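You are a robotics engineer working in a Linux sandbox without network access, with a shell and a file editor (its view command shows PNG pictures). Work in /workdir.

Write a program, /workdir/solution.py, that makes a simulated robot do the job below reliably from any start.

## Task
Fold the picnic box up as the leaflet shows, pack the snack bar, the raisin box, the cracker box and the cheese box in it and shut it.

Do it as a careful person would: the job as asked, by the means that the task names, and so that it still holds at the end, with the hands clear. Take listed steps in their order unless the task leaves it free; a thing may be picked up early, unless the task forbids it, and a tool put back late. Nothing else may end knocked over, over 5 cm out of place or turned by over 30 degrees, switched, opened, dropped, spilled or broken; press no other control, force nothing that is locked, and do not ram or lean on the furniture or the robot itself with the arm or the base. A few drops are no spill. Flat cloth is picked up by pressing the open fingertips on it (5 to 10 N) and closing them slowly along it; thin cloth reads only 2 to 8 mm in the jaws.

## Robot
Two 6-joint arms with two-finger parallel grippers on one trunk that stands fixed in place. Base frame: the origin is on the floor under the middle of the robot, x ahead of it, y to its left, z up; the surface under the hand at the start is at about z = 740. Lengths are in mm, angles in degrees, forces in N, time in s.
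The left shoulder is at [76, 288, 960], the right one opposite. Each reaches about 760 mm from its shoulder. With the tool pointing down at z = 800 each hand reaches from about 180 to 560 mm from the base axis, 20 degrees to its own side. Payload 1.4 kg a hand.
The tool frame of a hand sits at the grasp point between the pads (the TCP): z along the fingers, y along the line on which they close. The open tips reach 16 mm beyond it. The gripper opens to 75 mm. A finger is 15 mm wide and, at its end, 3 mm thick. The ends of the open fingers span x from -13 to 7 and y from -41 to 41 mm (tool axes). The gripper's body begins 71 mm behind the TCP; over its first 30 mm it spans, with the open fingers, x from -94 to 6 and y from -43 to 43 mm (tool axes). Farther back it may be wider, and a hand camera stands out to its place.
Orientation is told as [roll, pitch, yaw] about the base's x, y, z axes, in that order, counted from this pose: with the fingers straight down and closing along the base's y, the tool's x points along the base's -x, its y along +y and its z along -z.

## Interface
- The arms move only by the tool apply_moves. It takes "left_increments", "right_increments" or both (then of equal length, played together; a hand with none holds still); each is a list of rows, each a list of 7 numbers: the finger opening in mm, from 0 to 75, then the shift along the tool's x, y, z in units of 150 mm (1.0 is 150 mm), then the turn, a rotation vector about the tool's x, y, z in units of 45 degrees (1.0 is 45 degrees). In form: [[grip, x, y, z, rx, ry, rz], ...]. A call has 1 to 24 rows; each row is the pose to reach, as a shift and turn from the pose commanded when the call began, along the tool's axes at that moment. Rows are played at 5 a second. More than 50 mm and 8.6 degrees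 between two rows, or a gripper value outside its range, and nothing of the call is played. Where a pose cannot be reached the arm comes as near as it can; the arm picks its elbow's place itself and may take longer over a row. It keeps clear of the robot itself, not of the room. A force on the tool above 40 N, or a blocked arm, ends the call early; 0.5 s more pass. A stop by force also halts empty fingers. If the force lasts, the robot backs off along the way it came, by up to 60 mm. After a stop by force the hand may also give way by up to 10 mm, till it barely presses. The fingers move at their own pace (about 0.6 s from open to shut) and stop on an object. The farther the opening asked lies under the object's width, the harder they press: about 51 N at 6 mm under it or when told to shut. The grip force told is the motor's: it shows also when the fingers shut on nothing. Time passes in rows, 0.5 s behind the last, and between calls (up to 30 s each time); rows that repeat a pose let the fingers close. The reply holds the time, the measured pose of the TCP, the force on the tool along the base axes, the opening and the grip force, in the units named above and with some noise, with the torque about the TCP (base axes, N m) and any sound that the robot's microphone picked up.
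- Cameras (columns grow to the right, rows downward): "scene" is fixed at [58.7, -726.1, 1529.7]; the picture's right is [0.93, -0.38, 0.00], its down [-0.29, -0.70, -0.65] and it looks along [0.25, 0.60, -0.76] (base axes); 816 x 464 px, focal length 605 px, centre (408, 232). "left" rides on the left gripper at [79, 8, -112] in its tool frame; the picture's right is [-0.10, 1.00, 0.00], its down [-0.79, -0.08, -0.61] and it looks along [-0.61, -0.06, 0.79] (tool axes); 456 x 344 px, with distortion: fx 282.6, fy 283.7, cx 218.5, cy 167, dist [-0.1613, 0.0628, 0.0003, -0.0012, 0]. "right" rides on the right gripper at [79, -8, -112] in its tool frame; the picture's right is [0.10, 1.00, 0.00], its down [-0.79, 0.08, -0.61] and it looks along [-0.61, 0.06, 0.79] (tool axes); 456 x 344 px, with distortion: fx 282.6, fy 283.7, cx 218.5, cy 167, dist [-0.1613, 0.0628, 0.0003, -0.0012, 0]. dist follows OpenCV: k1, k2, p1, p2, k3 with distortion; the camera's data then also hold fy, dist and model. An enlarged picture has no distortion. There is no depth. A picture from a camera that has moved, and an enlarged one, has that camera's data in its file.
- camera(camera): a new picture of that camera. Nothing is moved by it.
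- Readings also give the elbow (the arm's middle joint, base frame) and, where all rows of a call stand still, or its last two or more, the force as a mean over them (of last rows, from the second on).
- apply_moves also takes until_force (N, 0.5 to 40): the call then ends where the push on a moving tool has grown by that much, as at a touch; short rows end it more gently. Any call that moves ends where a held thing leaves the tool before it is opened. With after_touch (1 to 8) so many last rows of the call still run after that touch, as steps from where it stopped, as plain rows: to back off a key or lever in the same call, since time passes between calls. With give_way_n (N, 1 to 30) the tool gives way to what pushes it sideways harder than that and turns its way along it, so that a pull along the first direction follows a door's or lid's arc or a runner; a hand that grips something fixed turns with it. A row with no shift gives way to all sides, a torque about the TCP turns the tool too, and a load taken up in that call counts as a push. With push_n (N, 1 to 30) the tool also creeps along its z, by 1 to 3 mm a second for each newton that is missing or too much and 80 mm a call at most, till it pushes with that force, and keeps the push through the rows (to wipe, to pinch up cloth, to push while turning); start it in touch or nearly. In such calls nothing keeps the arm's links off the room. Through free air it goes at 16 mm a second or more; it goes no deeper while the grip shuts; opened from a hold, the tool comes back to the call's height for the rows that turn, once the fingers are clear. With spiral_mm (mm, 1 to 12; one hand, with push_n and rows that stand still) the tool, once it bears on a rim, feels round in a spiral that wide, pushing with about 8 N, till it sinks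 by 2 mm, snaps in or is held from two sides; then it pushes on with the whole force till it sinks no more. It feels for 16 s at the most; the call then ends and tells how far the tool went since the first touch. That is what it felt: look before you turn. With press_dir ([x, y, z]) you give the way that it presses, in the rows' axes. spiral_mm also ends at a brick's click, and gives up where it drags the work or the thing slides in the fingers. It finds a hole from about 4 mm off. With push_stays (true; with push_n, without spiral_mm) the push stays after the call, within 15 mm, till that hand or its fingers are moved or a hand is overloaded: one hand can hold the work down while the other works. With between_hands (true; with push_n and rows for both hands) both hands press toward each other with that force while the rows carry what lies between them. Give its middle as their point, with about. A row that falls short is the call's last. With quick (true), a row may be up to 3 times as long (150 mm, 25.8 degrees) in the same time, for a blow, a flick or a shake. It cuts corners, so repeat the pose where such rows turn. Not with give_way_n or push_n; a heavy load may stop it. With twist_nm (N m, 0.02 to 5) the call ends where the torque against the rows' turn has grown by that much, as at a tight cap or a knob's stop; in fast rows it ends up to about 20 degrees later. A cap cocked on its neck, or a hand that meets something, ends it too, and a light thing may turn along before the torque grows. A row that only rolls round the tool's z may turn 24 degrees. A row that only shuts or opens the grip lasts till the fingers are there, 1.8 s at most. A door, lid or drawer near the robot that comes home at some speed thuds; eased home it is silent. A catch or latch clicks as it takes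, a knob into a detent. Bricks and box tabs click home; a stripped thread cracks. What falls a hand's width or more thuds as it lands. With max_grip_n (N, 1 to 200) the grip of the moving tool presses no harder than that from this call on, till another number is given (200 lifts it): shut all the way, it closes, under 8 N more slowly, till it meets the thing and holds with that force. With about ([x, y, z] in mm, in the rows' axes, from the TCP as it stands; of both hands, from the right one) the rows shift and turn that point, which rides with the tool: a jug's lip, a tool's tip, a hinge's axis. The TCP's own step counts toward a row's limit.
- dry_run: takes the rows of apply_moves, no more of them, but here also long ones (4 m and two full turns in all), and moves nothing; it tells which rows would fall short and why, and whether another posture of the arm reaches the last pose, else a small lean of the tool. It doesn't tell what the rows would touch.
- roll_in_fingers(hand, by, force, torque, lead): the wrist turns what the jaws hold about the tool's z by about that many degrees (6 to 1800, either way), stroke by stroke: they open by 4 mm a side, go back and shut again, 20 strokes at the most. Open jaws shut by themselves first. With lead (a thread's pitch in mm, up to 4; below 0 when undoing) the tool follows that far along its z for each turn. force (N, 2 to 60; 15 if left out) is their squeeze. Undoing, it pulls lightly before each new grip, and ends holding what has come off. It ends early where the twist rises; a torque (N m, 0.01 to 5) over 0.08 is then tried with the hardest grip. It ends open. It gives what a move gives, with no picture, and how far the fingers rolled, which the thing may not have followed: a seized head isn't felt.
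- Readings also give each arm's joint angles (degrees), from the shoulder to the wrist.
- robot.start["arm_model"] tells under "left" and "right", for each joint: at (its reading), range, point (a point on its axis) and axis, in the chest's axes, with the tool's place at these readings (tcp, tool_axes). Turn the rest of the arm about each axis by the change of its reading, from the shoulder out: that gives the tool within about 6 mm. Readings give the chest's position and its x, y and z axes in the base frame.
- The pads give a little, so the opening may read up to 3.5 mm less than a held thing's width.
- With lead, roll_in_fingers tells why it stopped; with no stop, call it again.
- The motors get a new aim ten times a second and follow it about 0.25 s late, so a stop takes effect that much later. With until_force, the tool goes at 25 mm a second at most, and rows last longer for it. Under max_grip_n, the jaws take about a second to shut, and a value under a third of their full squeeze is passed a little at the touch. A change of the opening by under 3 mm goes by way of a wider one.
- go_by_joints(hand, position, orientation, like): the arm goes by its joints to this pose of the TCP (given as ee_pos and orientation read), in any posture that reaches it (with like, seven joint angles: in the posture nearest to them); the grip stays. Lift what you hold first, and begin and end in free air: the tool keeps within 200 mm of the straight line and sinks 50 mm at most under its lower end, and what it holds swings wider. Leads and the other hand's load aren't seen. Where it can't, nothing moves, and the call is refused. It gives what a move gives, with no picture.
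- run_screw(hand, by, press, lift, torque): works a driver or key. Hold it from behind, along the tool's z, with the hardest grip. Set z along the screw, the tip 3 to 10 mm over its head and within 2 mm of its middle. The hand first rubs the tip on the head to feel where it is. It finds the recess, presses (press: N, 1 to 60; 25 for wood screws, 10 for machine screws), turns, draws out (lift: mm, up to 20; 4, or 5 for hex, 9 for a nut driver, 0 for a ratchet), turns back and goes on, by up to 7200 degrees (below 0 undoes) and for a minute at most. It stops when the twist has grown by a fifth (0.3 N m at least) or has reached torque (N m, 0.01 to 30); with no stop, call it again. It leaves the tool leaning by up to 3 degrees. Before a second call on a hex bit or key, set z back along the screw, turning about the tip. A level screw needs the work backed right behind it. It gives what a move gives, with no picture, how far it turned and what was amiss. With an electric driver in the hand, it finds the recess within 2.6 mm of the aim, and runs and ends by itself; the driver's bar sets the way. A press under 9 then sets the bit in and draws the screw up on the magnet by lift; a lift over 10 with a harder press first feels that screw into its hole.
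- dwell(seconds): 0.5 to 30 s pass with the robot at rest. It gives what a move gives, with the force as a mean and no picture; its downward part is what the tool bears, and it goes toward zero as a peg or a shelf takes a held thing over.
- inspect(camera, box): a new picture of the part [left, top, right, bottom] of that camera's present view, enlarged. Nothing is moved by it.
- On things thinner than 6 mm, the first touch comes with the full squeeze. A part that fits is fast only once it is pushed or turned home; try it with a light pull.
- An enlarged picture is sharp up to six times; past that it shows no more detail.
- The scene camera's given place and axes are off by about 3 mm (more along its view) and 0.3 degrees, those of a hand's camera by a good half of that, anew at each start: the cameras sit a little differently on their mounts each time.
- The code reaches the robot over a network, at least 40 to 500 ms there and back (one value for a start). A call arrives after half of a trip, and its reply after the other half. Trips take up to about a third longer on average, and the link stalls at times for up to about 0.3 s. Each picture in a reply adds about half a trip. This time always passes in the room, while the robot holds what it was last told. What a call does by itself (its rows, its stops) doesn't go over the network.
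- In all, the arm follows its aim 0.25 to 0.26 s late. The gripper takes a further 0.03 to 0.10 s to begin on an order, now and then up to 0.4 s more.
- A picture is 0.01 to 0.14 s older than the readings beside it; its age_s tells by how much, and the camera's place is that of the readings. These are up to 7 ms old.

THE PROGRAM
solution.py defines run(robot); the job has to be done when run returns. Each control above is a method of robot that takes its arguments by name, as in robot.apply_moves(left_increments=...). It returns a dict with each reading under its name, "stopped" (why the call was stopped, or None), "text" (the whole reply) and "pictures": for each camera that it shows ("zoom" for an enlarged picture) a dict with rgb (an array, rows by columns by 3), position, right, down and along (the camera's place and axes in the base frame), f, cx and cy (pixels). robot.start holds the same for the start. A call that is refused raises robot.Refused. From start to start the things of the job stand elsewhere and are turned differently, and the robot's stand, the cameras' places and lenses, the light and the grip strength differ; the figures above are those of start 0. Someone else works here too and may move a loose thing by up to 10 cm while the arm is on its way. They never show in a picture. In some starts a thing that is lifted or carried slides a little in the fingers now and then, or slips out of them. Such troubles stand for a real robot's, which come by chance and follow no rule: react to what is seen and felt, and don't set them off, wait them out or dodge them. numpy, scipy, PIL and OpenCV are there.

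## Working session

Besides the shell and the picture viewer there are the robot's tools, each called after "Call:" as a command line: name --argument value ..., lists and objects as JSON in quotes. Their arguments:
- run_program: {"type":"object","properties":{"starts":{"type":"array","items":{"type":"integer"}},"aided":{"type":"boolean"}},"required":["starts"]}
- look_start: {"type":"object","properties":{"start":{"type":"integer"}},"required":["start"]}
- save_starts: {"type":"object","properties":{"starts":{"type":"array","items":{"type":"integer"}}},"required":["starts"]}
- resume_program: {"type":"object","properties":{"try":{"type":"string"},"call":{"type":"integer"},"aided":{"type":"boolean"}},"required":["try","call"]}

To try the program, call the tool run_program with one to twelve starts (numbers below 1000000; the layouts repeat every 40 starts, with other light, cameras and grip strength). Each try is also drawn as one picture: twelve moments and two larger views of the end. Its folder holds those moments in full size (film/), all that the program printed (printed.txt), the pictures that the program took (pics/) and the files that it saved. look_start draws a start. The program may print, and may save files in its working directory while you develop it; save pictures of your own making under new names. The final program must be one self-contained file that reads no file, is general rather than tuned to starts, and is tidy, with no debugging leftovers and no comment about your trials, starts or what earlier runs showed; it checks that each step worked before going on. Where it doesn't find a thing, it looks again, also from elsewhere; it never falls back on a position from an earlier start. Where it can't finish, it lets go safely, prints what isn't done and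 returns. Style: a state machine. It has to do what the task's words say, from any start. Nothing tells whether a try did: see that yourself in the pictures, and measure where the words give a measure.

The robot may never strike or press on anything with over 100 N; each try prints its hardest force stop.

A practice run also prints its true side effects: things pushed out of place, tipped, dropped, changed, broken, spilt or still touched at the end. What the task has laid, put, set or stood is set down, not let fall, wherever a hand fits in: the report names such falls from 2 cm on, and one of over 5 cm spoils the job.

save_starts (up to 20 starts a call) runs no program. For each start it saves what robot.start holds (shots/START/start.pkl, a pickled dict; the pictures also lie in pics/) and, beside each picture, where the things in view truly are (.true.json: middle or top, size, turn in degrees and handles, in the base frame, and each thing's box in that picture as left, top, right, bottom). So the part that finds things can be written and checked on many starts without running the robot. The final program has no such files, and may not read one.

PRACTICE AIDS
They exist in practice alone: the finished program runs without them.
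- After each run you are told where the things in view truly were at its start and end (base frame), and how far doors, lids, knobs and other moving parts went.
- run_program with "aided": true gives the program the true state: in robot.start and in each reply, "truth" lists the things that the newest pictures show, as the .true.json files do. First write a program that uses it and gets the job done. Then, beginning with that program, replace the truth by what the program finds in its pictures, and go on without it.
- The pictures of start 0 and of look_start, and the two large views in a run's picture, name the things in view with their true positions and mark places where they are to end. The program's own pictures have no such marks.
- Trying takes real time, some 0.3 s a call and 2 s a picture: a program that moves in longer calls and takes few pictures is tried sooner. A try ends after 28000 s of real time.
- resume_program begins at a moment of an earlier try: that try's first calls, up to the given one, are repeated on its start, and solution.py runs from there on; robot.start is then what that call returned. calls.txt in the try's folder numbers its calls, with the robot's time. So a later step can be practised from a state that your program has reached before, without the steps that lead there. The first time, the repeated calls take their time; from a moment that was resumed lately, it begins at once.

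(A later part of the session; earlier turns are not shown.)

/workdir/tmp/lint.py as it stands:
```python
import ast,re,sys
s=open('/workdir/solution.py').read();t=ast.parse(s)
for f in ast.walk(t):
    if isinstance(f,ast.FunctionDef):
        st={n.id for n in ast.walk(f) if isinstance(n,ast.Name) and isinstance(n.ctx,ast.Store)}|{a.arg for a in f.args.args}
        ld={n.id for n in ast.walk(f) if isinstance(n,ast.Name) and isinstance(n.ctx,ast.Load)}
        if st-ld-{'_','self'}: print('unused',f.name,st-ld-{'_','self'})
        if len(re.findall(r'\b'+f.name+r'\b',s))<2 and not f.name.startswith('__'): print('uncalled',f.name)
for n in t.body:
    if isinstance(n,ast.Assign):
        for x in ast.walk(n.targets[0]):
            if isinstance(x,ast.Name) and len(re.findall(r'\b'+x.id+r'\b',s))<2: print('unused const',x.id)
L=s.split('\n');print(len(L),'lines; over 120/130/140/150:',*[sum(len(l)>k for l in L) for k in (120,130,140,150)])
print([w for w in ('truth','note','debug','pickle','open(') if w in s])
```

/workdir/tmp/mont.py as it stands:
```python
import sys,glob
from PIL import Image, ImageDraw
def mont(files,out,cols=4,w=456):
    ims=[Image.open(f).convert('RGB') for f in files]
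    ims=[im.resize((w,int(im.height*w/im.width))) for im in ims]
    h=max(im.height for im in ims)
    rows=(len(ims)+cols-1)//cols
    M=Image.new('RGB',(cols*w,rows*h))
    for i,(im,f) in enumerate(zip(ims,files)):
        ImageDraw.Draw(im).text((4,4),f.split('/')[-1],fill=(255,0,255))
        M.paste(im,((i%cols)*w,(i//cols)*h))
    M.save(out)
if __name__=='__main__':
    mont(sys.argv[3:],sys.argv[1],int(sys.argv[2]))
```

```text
truly, at the start (base frame, mm): picnic box middle [375.0, -57.0, 741.0], turned -122.0 degrees; snack bar middle [645.0, 131.0, 750.0], turned -170.0 degrees; picnic box inside top [379.0, -59.0, 743.0], turned -122.0 degrees; raisin box middle [543.0, 209.0, 768.0], turned -71.0 degrees; cracker box middle [612.0, -368.0, 768.0], turned -52.0 degrees; cheese box middle [360.0, -406.0, 765.0], turned -38.0 degrees; picnic box right outer wall middle [301.0, -176.0, 741.0], turned to 0.0 degrees (shut 90.0, open 0.0); picnic box right back ear middle [386.0, -223.0, 741.0], turned to 0.0 degrees (shut 90.0, open 0.0); picnic box right wall top middle [283.0, -206.0, 741.0], turned to 0.0 degrees (shut 90.0, open 0.0); picnic box right inner wall middle [265.0, -235.0, 741.0], turned to 0.0 degrees (shut 90.0, open 0.0); picnic box back wall middle [459.0, -109.0, 741.0], turned to -0.0 degrees (shut 90.0, open 0.0); picnic box right front ear middle [222.0, -121.0, 741.0], turned to -0.0 degrees (shut 90.0, open 0.0); picnic box right lid wing middle [478.0, -263.0, 741.0], turned to 0.0 degrees (shut 90.0, open 0.0); picnic box front wall middle [292.0, -6.0, 741.0], turned to 0.0 degrees (shut 90.0, open 0.0); picnic box lid middle [540.0, -160.0, 741.0], turned to -0.0 degrees (shut 90.0, open 0.0); picnic box left back ear middle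 [528.0, 6.0, 741.0], turned to 0.0 degrees (shut 90.0, open 0.0)
truly, at the end (base frame, mm): picnic box middle [393.0, -2.0, 741.0], turned -86.0 degrees; picnic box right wall top middle [400.0, -107.0, 804.0], turned to 92.3 degrees (shut 90.0, open 0.0); picnic box left wall top middle [386.0, 103.0, 804.0], turned to 93.1 degrees (shut 90.0, open 0.0); picnic box left outer wall middle [386.0, 107.0, 773.0], turned to 89.6 degrees (shut 90.0, open 0.0); picnic box left front ear middle [347.0, 101.0, 774.0], turned to 89.5 degrees (shut 90.0, open 0.0); picnic box right outer wall middle [400.0, -110.0, 773.0], turned to 89.6 degrees (shut 90.0, open 0.0); picnic box left inner wall middle [386.0, 100.0, 773.0], turned to 86.2 degrees (shut 90.0, open 0.0); picnic box right inner wall middle [400.0, -103.0, 773.0], turned to 87.0 degrees (shut 90.0, open 0.0); picnic box right lid wing middle [399.0, -98.0, 779.0], turned to 92.1 degrees (shut 90.0, open 0.0); picnic box left lid wing middle [386.0, 94.0, 779.0], turned to 92.6 degrees (shut 90.0, open 0.0)
truly, parts that move: picnic box right outer wall turns from 90 (shut) to 0 (open) degrees: 0 at the start, -0.2 to 90.4 on the way, 89.6 at the end; picnic box right back ear turns from 90 (shut) to 0 (open) degrees: 0 at the start, -39.5 to 146.5 on the way, 89.6 at the end; picnic box right wall top turns from 90 (shut) to 0 (open) degrees: 0 at the start, 0 to 98.1 on the way, 92.3 at the end; picnic box right inner wall turns from 90 (shut) to 0 (open) degrees: 0 at the start, 0 to 110 on the way, 87 at the end; picnic box back wall turns from 90 (shut) to 0 (open) degrees: -0 at the start, -0 to 151.7 on the way, 91.2 at the end; picnic box right front ear turns from 90 (shut) to 0 (open) degrees: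 -0 at the start, -0 to 155.2 on the way, 89.5 at the end; picnic box right lid wing turns from 90 (shut) to 0 (open) degrees: 0 at the start, 0 to 160.5 on the way, 92.1 at the end; picnic box front wall turns from 90 (shut) to 0 (open) degrees: 0 at the start, 0 to 126.9 on the way, 85.2 at the end
Trying to pack the snacks: a move was cut short, stopped in row 7 (left hand): the held thing left the tool; the commanded pose is now the measured one.
Trying to shut the lid: a move was cut short, stopped in row 14 (left hand): the force on the tool passed its limit at 40 N (the readings are from after the stop); the commanded pose is now the measured one.
The box is folded, packed and shut.

start 5062: the program ran to its end; ended at 847 s after 371 calls; force stops 0; side effects: none; picture: runs/086_start5062/film.png
truly, at the start (base frame, mm): picnic box middle [413.0, -10.0, 741.0], turned -107.0 degrees; snack bar middle [443.0, 324.0, 750.0], turned -100.0 degrees; picnic box inside top [417.0, -11.0, 743.0], turned -107.0 degrees; raisin box middle [647.0, 134.0, 768.0], turned 139.0 degrees; cracker box middle [333.0, -280.0, 768.0], turned -127.0 degrees; cheese box middle [537.0, -388.0, 765.0], turned 136.0 degrees; picnic box left front ear middle [361.0, 148.0, 741.0], turned to -0.0 degrees (shut 90.0, open 0.0); picnic box front wall middle [320.0, 19.0, 741.0], turned to 0.0 degrees (shut 90.0, open 0.0); picnic box left outer wall middle [455.0, 124.0, 741.0], turned to 0.0 degrees (shut 90.0, open 0.0); picnic box left wall top middle [465.0, 157.0, 741.0], turned to 0.0 degrees (shut 90.0, open 0.0); picnic box left inner wall middle [475.0, 190.0, 741.0], turned to 0.0 degrees (shut 90.0, open 0.0); picnic box right front ear middle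 [281.0, -110.0, 741.0], turned to -0.0 degrees (shut 90.0, open 0.0); picnic box left back ear middle [545.0, 90.0, 741.0], turned to 0.0 degrees (shut 90.0, open 0.0); picnic box back wall middle [507.0, -39.0, 741.0], turned to -0.0 degrees (shut 90.0, open 0.0); picnic box right outer wall middle [371.0, -143.0, 741.0], turned to 0.0 degrees (shut 90.0, open 0.0); picnic box right inner wall middle [351.0, -209.0, 741.0], turned to 0.0 degrees (shut 90.0, open 0.0)
truly, at the end (base frame, mm): picnic box middle [407.0, -1.0, 741.0], turned -91.0 degrees; picnic box right wall top middle [404.0, -106.0, 804.0], turned to 92.6 degrees (shut 90.0, open 0.0); picnic box left wall top middle [410.0, 104.0, 804.0], turned to 92.1 degrees (shut 90.0, open 0.0); picnic box right front ear middle [366.0, -105.0, 773.0], turned to 89.6 degrees (shut 90.0, open 0.0); picnic box right outer wall middle [404.0, -110.0, 773.0], turned to 89.6 degrees (shut 90.0, open 0.0); picnic box left outer wall middle [410.0, 107.0, 773.0], turned to 89.6 degrees (shut 90.0, open 0.0); picnic box right inner wall middle [405.0, -102.0, 773.0], turned to 86.8 degrees (shut 90.0, open 0.0); picnic box left inner wall middle [410.0, 100.0, 773.0], turned to 87.2 degrees (shut 90.0, open 0.0); picnic box right lid wing middle [404.0, -97.0, 779.0], turned to 91.2 degrees (shut 90.0, open 0.0); picnic box left lid wing middle [409.0, 96.0, 779.0], turned to 90.3 degrees (shut 90.0, open 0.0)
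truly, parts that move: picnic box left front ear turns from 90 (shut) to 0 (open) degrees: -0 at the start, -23 to 154.6 on the way, 89.6 at the end; picnic box front wall turns from 90 (shut) to 0 (open) degrees: 0 at the start, 0 to 125.9 on the way, 86.7 at the end; picnic box left outer wall turns from 90 (shut) to 0 (open) degrees: 0 at the start, -0.2 to 90.4 on the way, 89.6 at the end; picnic box left wall top turns from 90 (shut) to 0 (open) degrees: 0 at the start, 0 to 98.3 on the way, 92.1 at the end; picnic box left inner wall turns from 90 (shut) to 0 (open) degrees: 0 at the start, -0.2 to 110.2 on the way, 87.2 at the end; picnic box right front ear turns from 90 (shut) to 0 (open) degrees: -0 at the start, -0 to 151.4 on the way, 89.6 at the end; picnic box left back ear turns from 90 (shut) to 0 (open) degrees: 0 at the start, -41.2 to 150.6 on the way, 89.6 at the end; picnic box back wall turns from 90 (shut) to 0 (open) degrees: -0 at the start, -0 to 151.2 on the way, 91.2 at the end
The box is folded, packed and shut.

start 5063: the program ran to its end; ended at 816 s after 366 calls; force stops 0; side effects: none; picture: runs/086_start5063/film.png
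truly, at the start (base frame, mm): picnic box middle [321.0, 19.0, 741.0], turned -108.0 degrees; snack bar middle [284.0, 383.0, 750.0], turned -166.0 degrees; picnic box inside top [325.0, 18.0, 743.0], turned -108.0 degrees; raisin box middle [452.0, 279.0, 768.0], turned 51.0 degrees; cracker box middle [322.0, -337.0, 768.0], turned 3.0 degrees; cheese box middle [443.0, -441.0, 765.0], turned 22.0 degrees; picnic box right outer wall middle [277.0, -114.0, 741.0], turned to 0.0 degrees (shut 90.0, open 0.0); picnic box right wall top middle [266.0, -147.0, 741.0], turned to 0.0 degrees (shut 90.0, open 0.0); picnic box right back ear middle [371.0, -139.0, 741.0], turned to 0.0 degrees (shut 90.0, open 0.0); picnic box right inner wall middle [255.0, -179.0, 741.0], turned to 0.0 degrees (shut 90.0, open 0.0); picnic box right front ear middle [187.0, -78.0, 741.0], turned to -0.0 degrees (shut 90.0, open 0.0); picnic box back wall middle [414.0, -11.0, 741.0], turned to -0.0 degrees (shut 90.0, open 0.0); picnic box right lid wing middle [469.0, -157.0, 741.0], turned to 0.0 degrees (shut 90.0, open 0.0); picnic box left front ear middle [272.0, 178.0, 741.0], turned to -0.0 degrees (shut 90.0, open 0.0); picnic box left outer wall middle [365.0, 152.0, 741.0], turned to 0.0 degrees (shut 90.0, open 0.0); picnic box left wall top middle [376.0, 185.0, 741.0], turned to 0.0 degrees (shut 90.0, open 0.0)
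truly, at the end (base frame, mm): picnic box middle [399.0, 2.0, 741.0], turned -92.0 degrees; picnic box right wall top middle [395.0, -104.0, 804.0], turned to 93.0 degrees (shut 90.0, open 0.0); picnic box left wall top middle [402.0, 107.0, 804.0], turned to 92.7 degrees (shut 90.0, open 0.0); picnic box right outer wall middle [395.0, -107.0, 773.0], turned to 89.6 degrees (shut 90.0, open 0.0); picnic box left outer wall middle [402.0, 110.0, 773.0], turned to 89.6 degrees (shut 90.0, open 0.0); picnic box right inner wall middle [395.0, -100.0, 773.0], turned to 86.4 degrees (shut 90.0, open 0.0); picnic box right lid wing middle [395.0, -95.0, 779.0], turned to 91.5 degrees (shut 90.0, open 0.0); picnic box left inner wall middle [402.0, 103.0, 773.0], turned to 86.7 degrees (shut 90.0, open 0.0); picnic box left lid wing middle [401.0, 98.0, 779.0], turned to 90.9 degrees (shut 90.0, open 0.0)
truly, parts that move: picnic box right outer wall turns from 90 (shut) to 0 (open) degrees: 0 at the start, -0.2 to 89.9 on the way, 89.6 at the end; picnic box right wall top turns from 90 (shut) to 0 (open) degrees: 0 at the start, 0 to 98 on the way, 93 at the end; picnic box right back ear turns from 90 (shut) to 0 (open) degrees: 0 at the start, -39.2 to 149.8 on the way, 89.6 at the end; picnic box right inner wall turns from 90 (shut) to 0 (open) degrees: 0 at the start, 0 to 108.6 on the way, 86.4 at the end; picnic box right front ear turns from 90 (shut) to 0 (open) degrees: -0 at the start, -0 to 151.9 on the way, 89.6 at the end; picnic box back wall turns from 90 (shut) to 0 (open) degrees: -0 at the start, -0 to 151.5 on the way, 91.2 at the end; picnic box right lid wing turns from 90 (shut) to 0 (open) degrees: 0 at the start, 0 to 160.1 on the way, 91.5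 at the end; picnic box left front ear turns from 90 (shut) to 0 (open) degrees: -0 at the start, -22.5 to 156.3 on the way, 89.6 at the end
The box is folded, packed and shut.

start 5064: the program ran to its end; ended at 753 s after 367 calls; force stops 0; side effects: none; picture: runs/086_start5064/film.png
truly, at the start (base frame, mm): picnic box middle [321.0, -41.0, 741.0], turned -59.0 degrees; snack bar middle [264.0, 257.0, 750.0], turned 170.0 degrees; picnic box inside top [325.0, -38.0, 743.0], turned -59.0 degrees; raisin box middle [429.0, 298.0, 768.0], turned 105.0 degrees; cracker box middle [257.0, -362.0, 768.0], turned 143.0 degrees; cheese box middle [496.0, -501.0, 765.0], turned -34.0 degrees; picnic box right front ear middle [308.0, -206.0, 741.0], turned to -0.0 degrees (shut 90.0, open 0.0); picnic box right outer wall middle [393.0, -161.0, 741.0], turned to 0.0 degrees (shut 90.0, open 0.0); picnic box right wall top middle [411.0, -191.0, 741.0], turned to 0.0 degrees (shut 90.0, open 0.0); picnic box right inner wall middle [429.0, -220.0, 741.0], turned to 0.0 degrees (shut 90.0, open 0.0); picnic box left back ear middle [335.0, 125.0, 741.0], turned to 0.0 degrees (shut 90.0, open 0.0); picnic box left outer wall middle [249.0, 80.0, 741.0], turned to 0.0 degrees (shut 90.0, open 0.0); picnic box left wall top middle [231.0, 110.0, 741.0], turned to 0.0 degrees (shut 90.0, open 0.0); picnic box front wall middle [237.0, -91.0, 741.0], turned to 0.0 degrees (shut 90.0, open 0.0); picnic box left inner wall middle [214.0, 139.0, 741.0], turned to 0.0 degrees (shut 90.0, open 0.0); picnic box left lid wing middle [428.0, 164.0, 741.0], turned to 0.0 degrees (shut 90.0, open 0.0)
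truly, at the end (base frame, mm): picnic box middle [408.0, 8.0, 741.0], turned -86.0 degrees; picnic box left wall top middle [400.0, 113.0, 804.0], turned to 93.1 degrees (shut 90.0, open 0.0); picnic box left outer wall middle [400.0, 117.0, 773.0], turned to 89.6 degrees (shut 90.0, open 0.0); picnic box left lid wing middle [401.0, 105.0, 779.0], turned to 90.9 degrees (shut 90.0, open 0.0); picnic box right wall top middle [417.0, -97.0, 804.0], turned to 92.4 degrees (shut 90.0, open 0.0); picnic box right outer wall middle [417.0, -100.0, 773.0], turned to 89.6 degrees (shut 90.0, open 0.0); picnic box right inner wall middle [416.0, -93.0, 773.0], turned to 87.0 degrees (shut 90.0, open 0.0); picnic box right lid wing middle [416.0, -88.0, 779.0], turned to 90.9 degrees (shut 90.0, open 0.0)
truly, parts that move: picnic box right front ear turns from 90 (shut) to 0 (open) degrees: -0 at the start, -22.5 to 156.5 on the way, 89.6 at the end; picnic box right outer wall turns from 90 (shut) to 0 (open) degrees: 0 at the start, -0.1 to 90.4 on the way, 89.6 at the end; picnic box right wall top turns from 90 (shut) to 0 (open) degrees: 0 at the start, 0 to 98.2 on the way, 92.4 at the end; picnic box right inner wall turns from 90 (shut) to 0 (open) degrees: 0 at the start, -0.2 to 110.4 on the way, 87 at the end; picnic box left back ear turns from 90 (shut) to 0 (open) degrees: 0 at the start, -38.9 to 152.6 on the way, 89.6 at the end; picnic box left outer wall turns from 90 (shut) to 0 (open) degrees: 0 at the start, -0.3 to 90.2 on the way, 89.6 at the end; picnic box left wall top turns from 90 (shut) to 0 (open) degrees: 0 at the start, 0 to 98.1 on the way, 93.1 at the end; picnic box front wall turns from 90 (shut) to 0 (open) degrees: 0 at the start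, 0 to 127.3 on the way, 86.9 at the end
The box is folded, packed and shut.

start 5065: the program ran to its end; ended at 767 s after 368 calls; force stops 0; side effects: none; picture: runs/086_start5065/film.png
truly, at the start (base frame, mm): picnic box middle [367.0, 30.0, 741.0], turned -98.0 degrees; snack bar middle [384.0, 349.0, 750.0], turned 1.0 degrees; picnic box inside top [371.0, 29.0, 743.0], turned -98.0 degrees; raisin box middle [548.0, 254.0, 768.0], turned 111.0 degrees; cracker box middle [243.0, -382.0, 768.0], turned 159.0 degrees; cheese box middle [389.0, -461.0, 765.0], turned -19.0 degrees; picnic box right inner wall middle [336.0, -177.0, 741.0], turned to 0.0 degrees (shut 90.0, open 0.0); picnic box right wall top middle [341.0, -143.0, 741.0], turned to 0.0 degrees (shut 90.0, open 0.0); picnic box right outer wall middle [346.0, -109.0, 741.0], turned to 0.0 degrees (shut 90.0, open 0.0); picnic box right back ear middle [443.0, -118.0, 741.0], turned to 0.0 degrees (shut 90.0, open 0.0); picnic box right front ear middle [251.0, -90.0, 741.0], turned to -0.0 degrees (shut 90.0, open 0.0); picnic box right lid wing middle [543.0, -118.0, 741.0], turned to 0.0 degrees (shut 90.0, open 0.0); picnic box back wall middle [464.0, 15.0, 741.0], turned to -0.0 degrees (shut 90.0, open 0.0); picnic box front wall middle [270.0, 44.0, 741.0], turned to 0.0 degrees (shut 90.0, open 0.0); picnic box lid middle [559.0, 1.0, 741.0], turned to 0.0 degrees (shut 90.0, open 0.0); picnic box left inner wall middle [397.0, 237.0, 741.0], turned to 0.0 degrees (shut 90.0, open 0.0)
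truly, at the end (base frame, mm): picnic box left wall top middle [400.0, 105.0, 804.0], turned to 92.6 degrees (shut 90.0, open 0.0); picnic box left front ear middle [361.0, 105.0, 774.0], turned to 89.5 degrees (shut 90.0, open 0.0); picnic box right wall top middle [401.0, -106.0, 804.0], turned to 92.7 degrees (shut 90.0, open 0.0); picnic box right front ear middle [362.0, -106.0, 774.0], turned to 89.5 degrees (shut 90.0, open 0.0); picnic box left outer wall middle [400.0, 108.0, 773.0], turned to 89.6 degrees (shut 90.0, open 0.0); picnic box right outer wall middle [401.0, -109.0, 773.0], turned to 89.6 degrees (shut 90.0, open 0.0); picnic box left lid wing middle [400.0, 96.0, 779.0], turned to 90.3 degrees (shut 90.0, open 0.0); picnic box right inner wall middle [401.0, -102.0, 773.0], turned to 86.7 degrees (shut 90.0, open 0.0); picnic box right lid wing middle [400.0, -98.0, 779.0], turned to 89.6 degrees (shut 90.0, open 0.0)
truly, parts that move: picnic box right inner wall turns from 90 (shut) to 0 (open) degrees: 0 at the start, 0 to 109.8 on the way, 86.7 at the end; picnic box right wall top turns from 90 (shut) to 0 (open) degrees: 0 at the start, 0 to 98.2 on the way, 92.7 at the end; picnic box right outer wall turns from 90 (shut) to 0 (open) degrees: 0 at the start, -0.1 to 90 on the way, 89.6 at the end; picnic box right back ear turns from 90 (shut) to 0 (open) degrees: 0 at the start, -38.6 to 145.8 on the way, 89.6 at the end; picnic box right front ear turns from 90 (shut) to 0 (open) degrees: -0 at the start, -0 to 149.6 on the way, 89.5 at the end; picnic box right lid wing turns from 90 (shut) to 0 (open) degrees: 0 at the start, 0 to 160.1 on the way, 89.6 at the end; picnic box back wall turns from 90 (shut) to 0 (open) degrees: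 -0 at the start, -0 to 151 on the way, 91.2 at the end; picnic box front wall turns from 90 (shut) to 0 (open) degrees: 0 at the start, 0 to 126.7 on the way, 85.1 at the end
Trying to move the snacks out of the way: the cracker box is not where it was.
The box is folded, packed and shut.
```

```bash
cd /workdir; F=""; G=""; for s in 5078 5056 5057 5058 5059 5060 5061 5062 5063 5064 5065; do F="$F $(ls runs/086_start$s/pics/*_right.png | tail -1)"; [ $s != 5061 ] && G="$G $(ls runs/086_start$s/pics/*.png | tail -11 | head -1)"; done; python3 tmp/mont.py tmp/m1.png 4 $F; python3 tmp/mont.py tmp/m2.png 4 $G; ls runs/086_start5061/pics/*.png | tail -42 | xargs -n1 basename | tr '\n' ' '; tail -70 runs/086_start5061/calls.txt | tr '\n' ';'; cmp solution.py runs/086_start5065/solution.py && echo same
```

```text
262_right.png 268_left.png 276_left.png 295_left.png 296_right.png 299_left.png 303_right.png 313_scene.png 315_left.png 316_right.png 318_left.png 319_right.png 321_left.png 322_right.png 325_left.png 330_right.png 338_left.png 342_right.png 350_right.png 354_left.png 362_right.png 366_left.png 373_left.png 374_right.png 388_left.png 389_right.png 403_left.png 404_right.png 416_left.png 417_right.png 426_left.png 427_right.png 434_scene.png 436_left.png 437_right.png 445_right.png 459_left.png 460_right.png 468_left.png 469_right.png 488_left.png 489_right.png 367 874.5 s apply_moves;368 877.9 s apply_moves;369 880.2 s apply_moves;370 884.7 s apply_moves;371 887.6 s dwell;372 890.1 s apply_moves;373 893.9 s apply_moves;374 894.3 s camera;375 894.9 s camera;376 903.7 s apply_moves;377 905.0 s apply_moves;378 907.4 s apply_moves;379 908.7 s apply_moves;380 911.1 s apply_moves;381 917.1 s apply_moves;382 917.5 s camera;383 921.2 s apply_moves;384 921.6 s camera;385 922.2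 s camera;386 940.6 s apply_moves;387 943.3 s apply_moves;388 947.1 s apply_moves;389 950.8 s apply_moves;390 954.8 s dwell;391 956.6 s apply_moves;392 959.2 s apply_moves;393 959.7 s camera;394 963.4 s apply_moves;395 965.1 s apply_moves;396 967.0 s apply_moves;397 968.8 s apply_moves;398 973.6 s apply_moves;399 977.5 s dwell;400 979.4 s apply_moves;401 980.9 s apply_moves;402 982.6 s apply_moves;403 984.2 s apply_moves;404 986.1 s apply_moves;405 990.2 s apply_moves;406 990.7 s camera;407 991.3 s camera;408 997.4 s apply_moves;409 1000.5 s apply_moves;410 1002.7 s apply_moves;411 1007.2 s apply_moves;412 1010.2 s dwell;413 1012.8 s apply_moves;414 1016.5 s apply_moves;415 1016.9 s camera;416 1017.5 s camera;417 1025.4 s apply_moves;418 1027.8 s apply_moves;419 1031.4 s apply_moves;420 1033.3 s apply_moves;421 1035.5 s apply_moves;422 1037.0 s apply_moves;423 1038.6 s apply_moves;424 1040.1 s apply_moves;425 1041.7 s apply_moves;426 1043.2 s apply_moves;427 1044.7 s apply_moves;428 1047.8 s apply_moves;429 1049.6 s apply_moves;430 1056.5 s dwell;431 1059.8 s apply_moves;432 1064.4 s apply_moves;433 1067.3 s apply_moves;434 1067.7 s camera;435 1068.3 s camera;436 1073.9 s apply_moves;same
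```

View /workdir/tmp/m1.png

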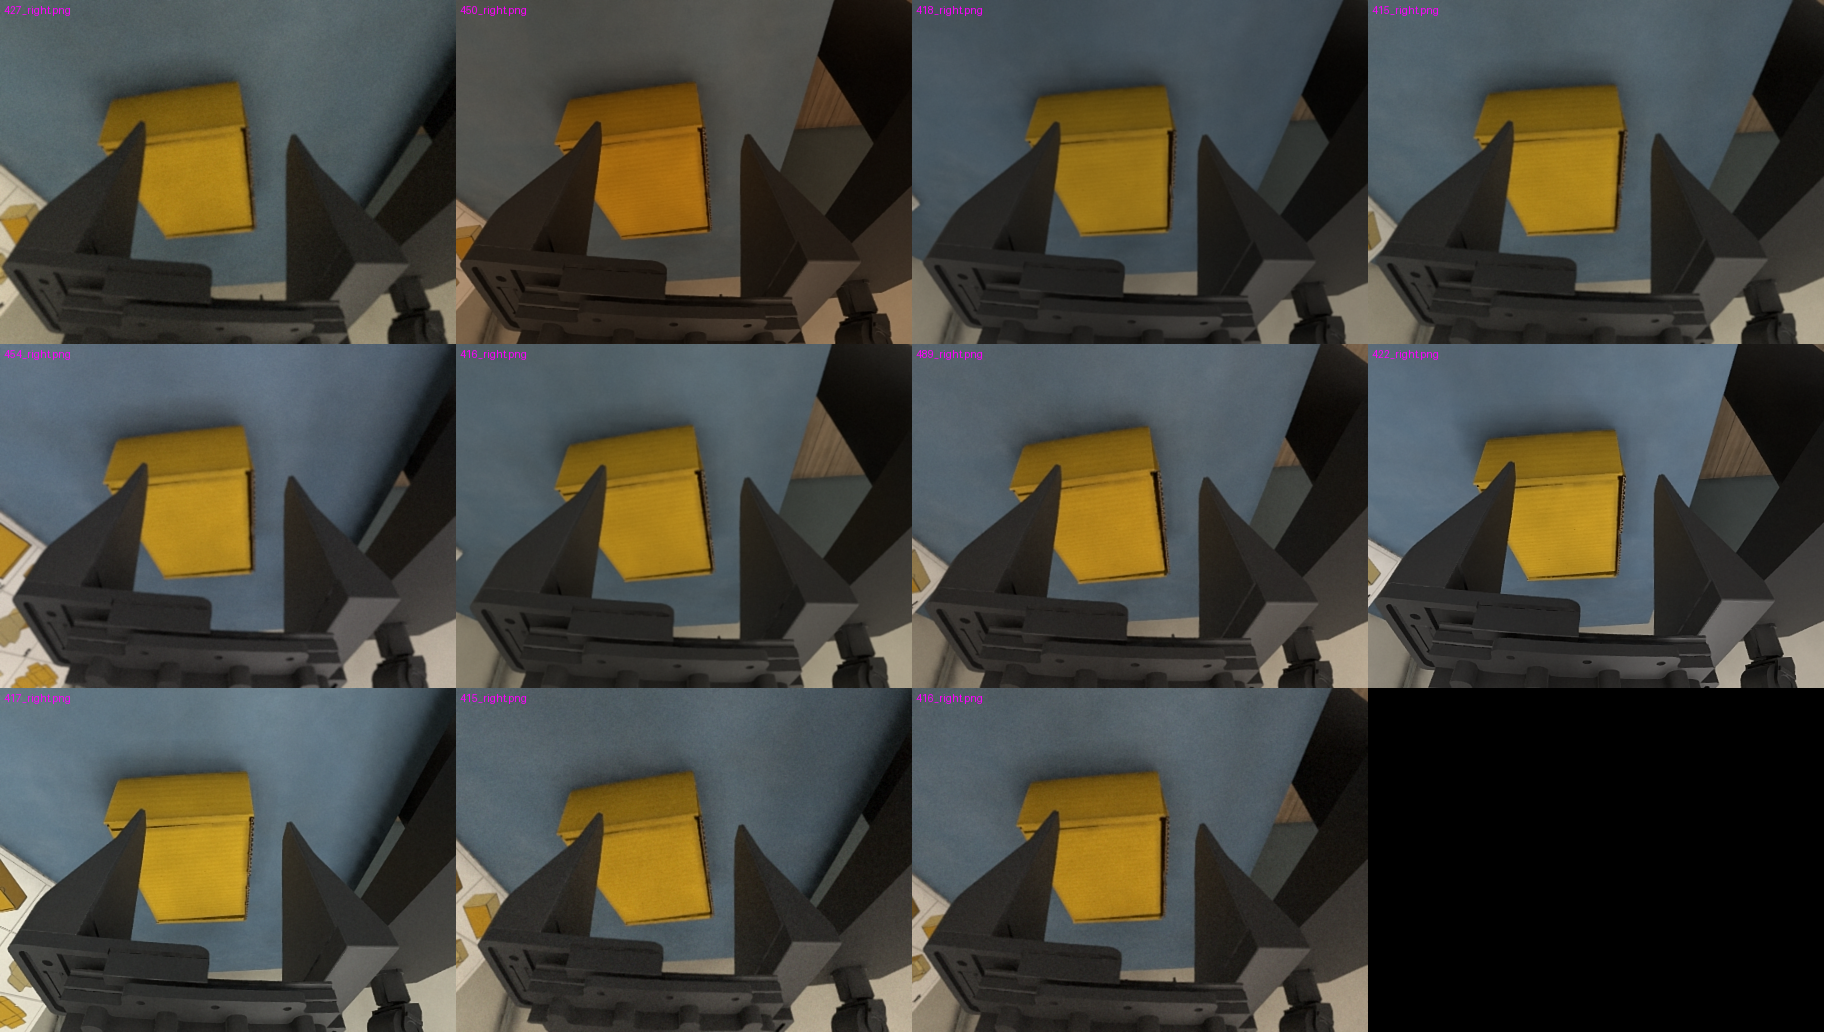

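View /workdir/tmp/m2.png

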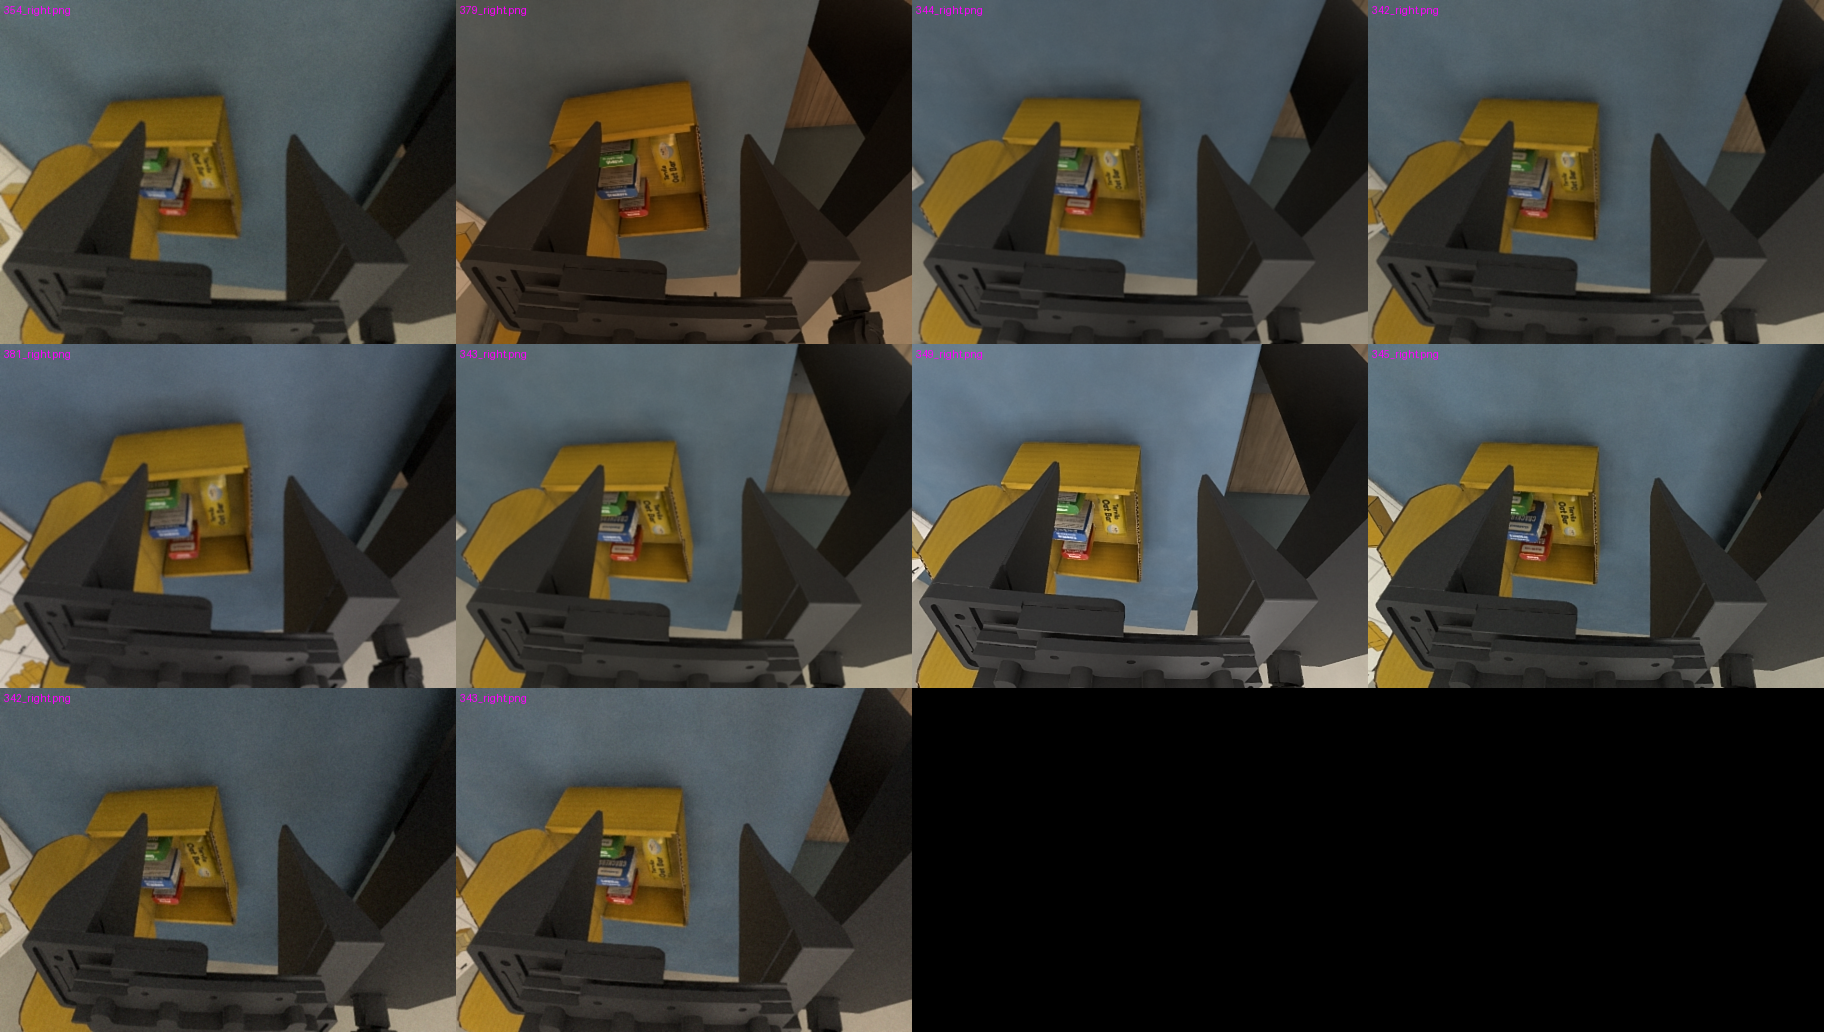

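```bash
cd /workdir; R=runs/086_start5061/pics; python3 tmp/mont.py tmp/m3.png 4 $R/299_left.png $R/318_left.png $R/325_left.png $R/374_right.png $R/427_right.png $R/437_right.png $R/445_right.png $R/460_right.png; G=""; for s in 5072 5073 5074 5075 5076 5077 5079 5080 5081 5082 5083; do n=11; [ $s = 5072 -o $s = 5076 ] && n=21; G="$G $(ls runs/085_start$s/pics/*.png | tail -$n | head -1)"; done; python3 tmp/mont.py tmp/m4.png 4 $G; python3 tmp/lint.py; grep -n -i -E "open\(|pickle|truth|note\(|debug|\bstart [0-9]|TODO" solution.py
```

```text
2072 lines; over 120/130/140/150: 66 9 0 0
[]
```

View /workdir/tmp/m3.png

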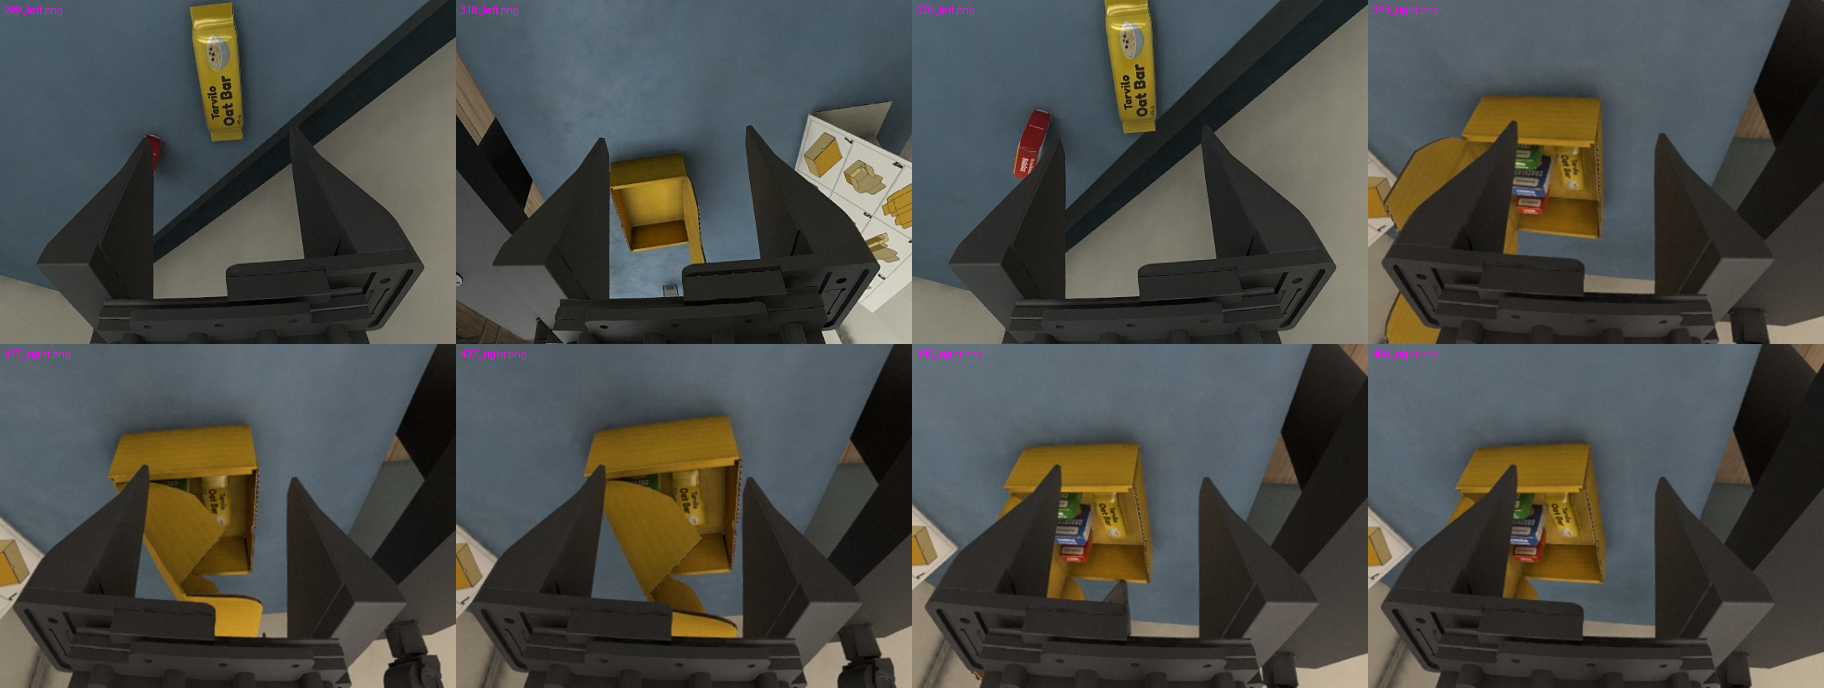

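View /workdir/tmp/m4.png

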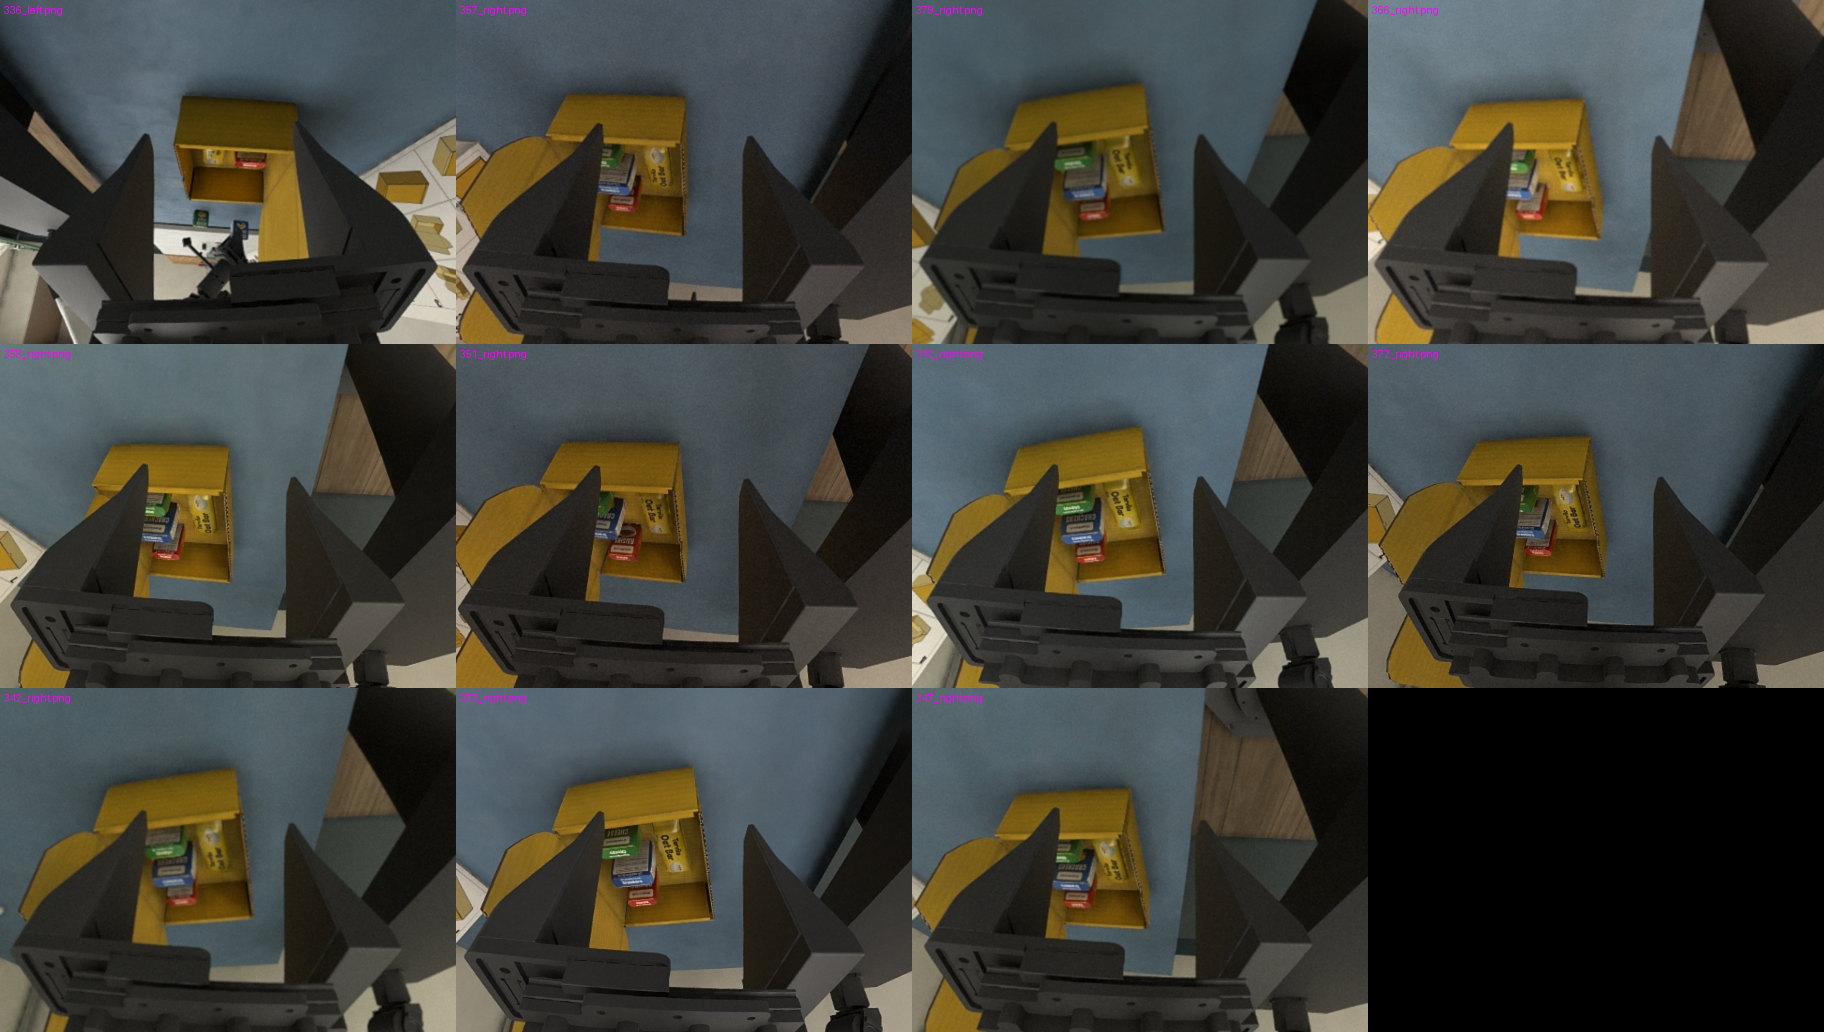

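```bash
cd /workdir; python3 tmp/mont.py tmp/m3.png 2 $(ls runs/085_start5072/pics/*.png | tail -15 | head -2); cmp solution.py tmp/final_086.py && echo final in place
```

```text
final in place
```

View /workdir/tmp/m3.png

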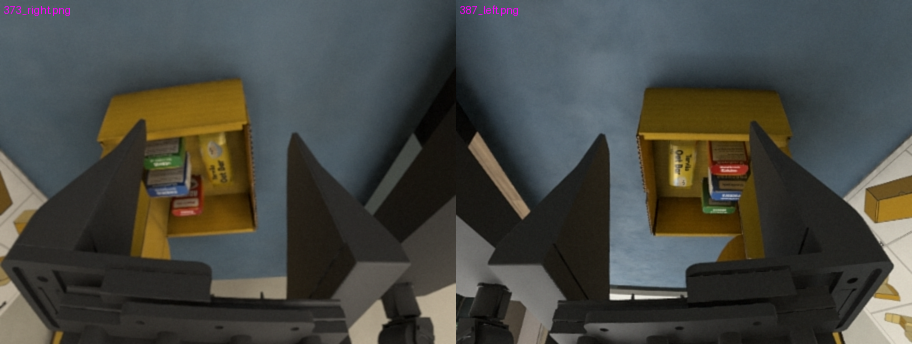

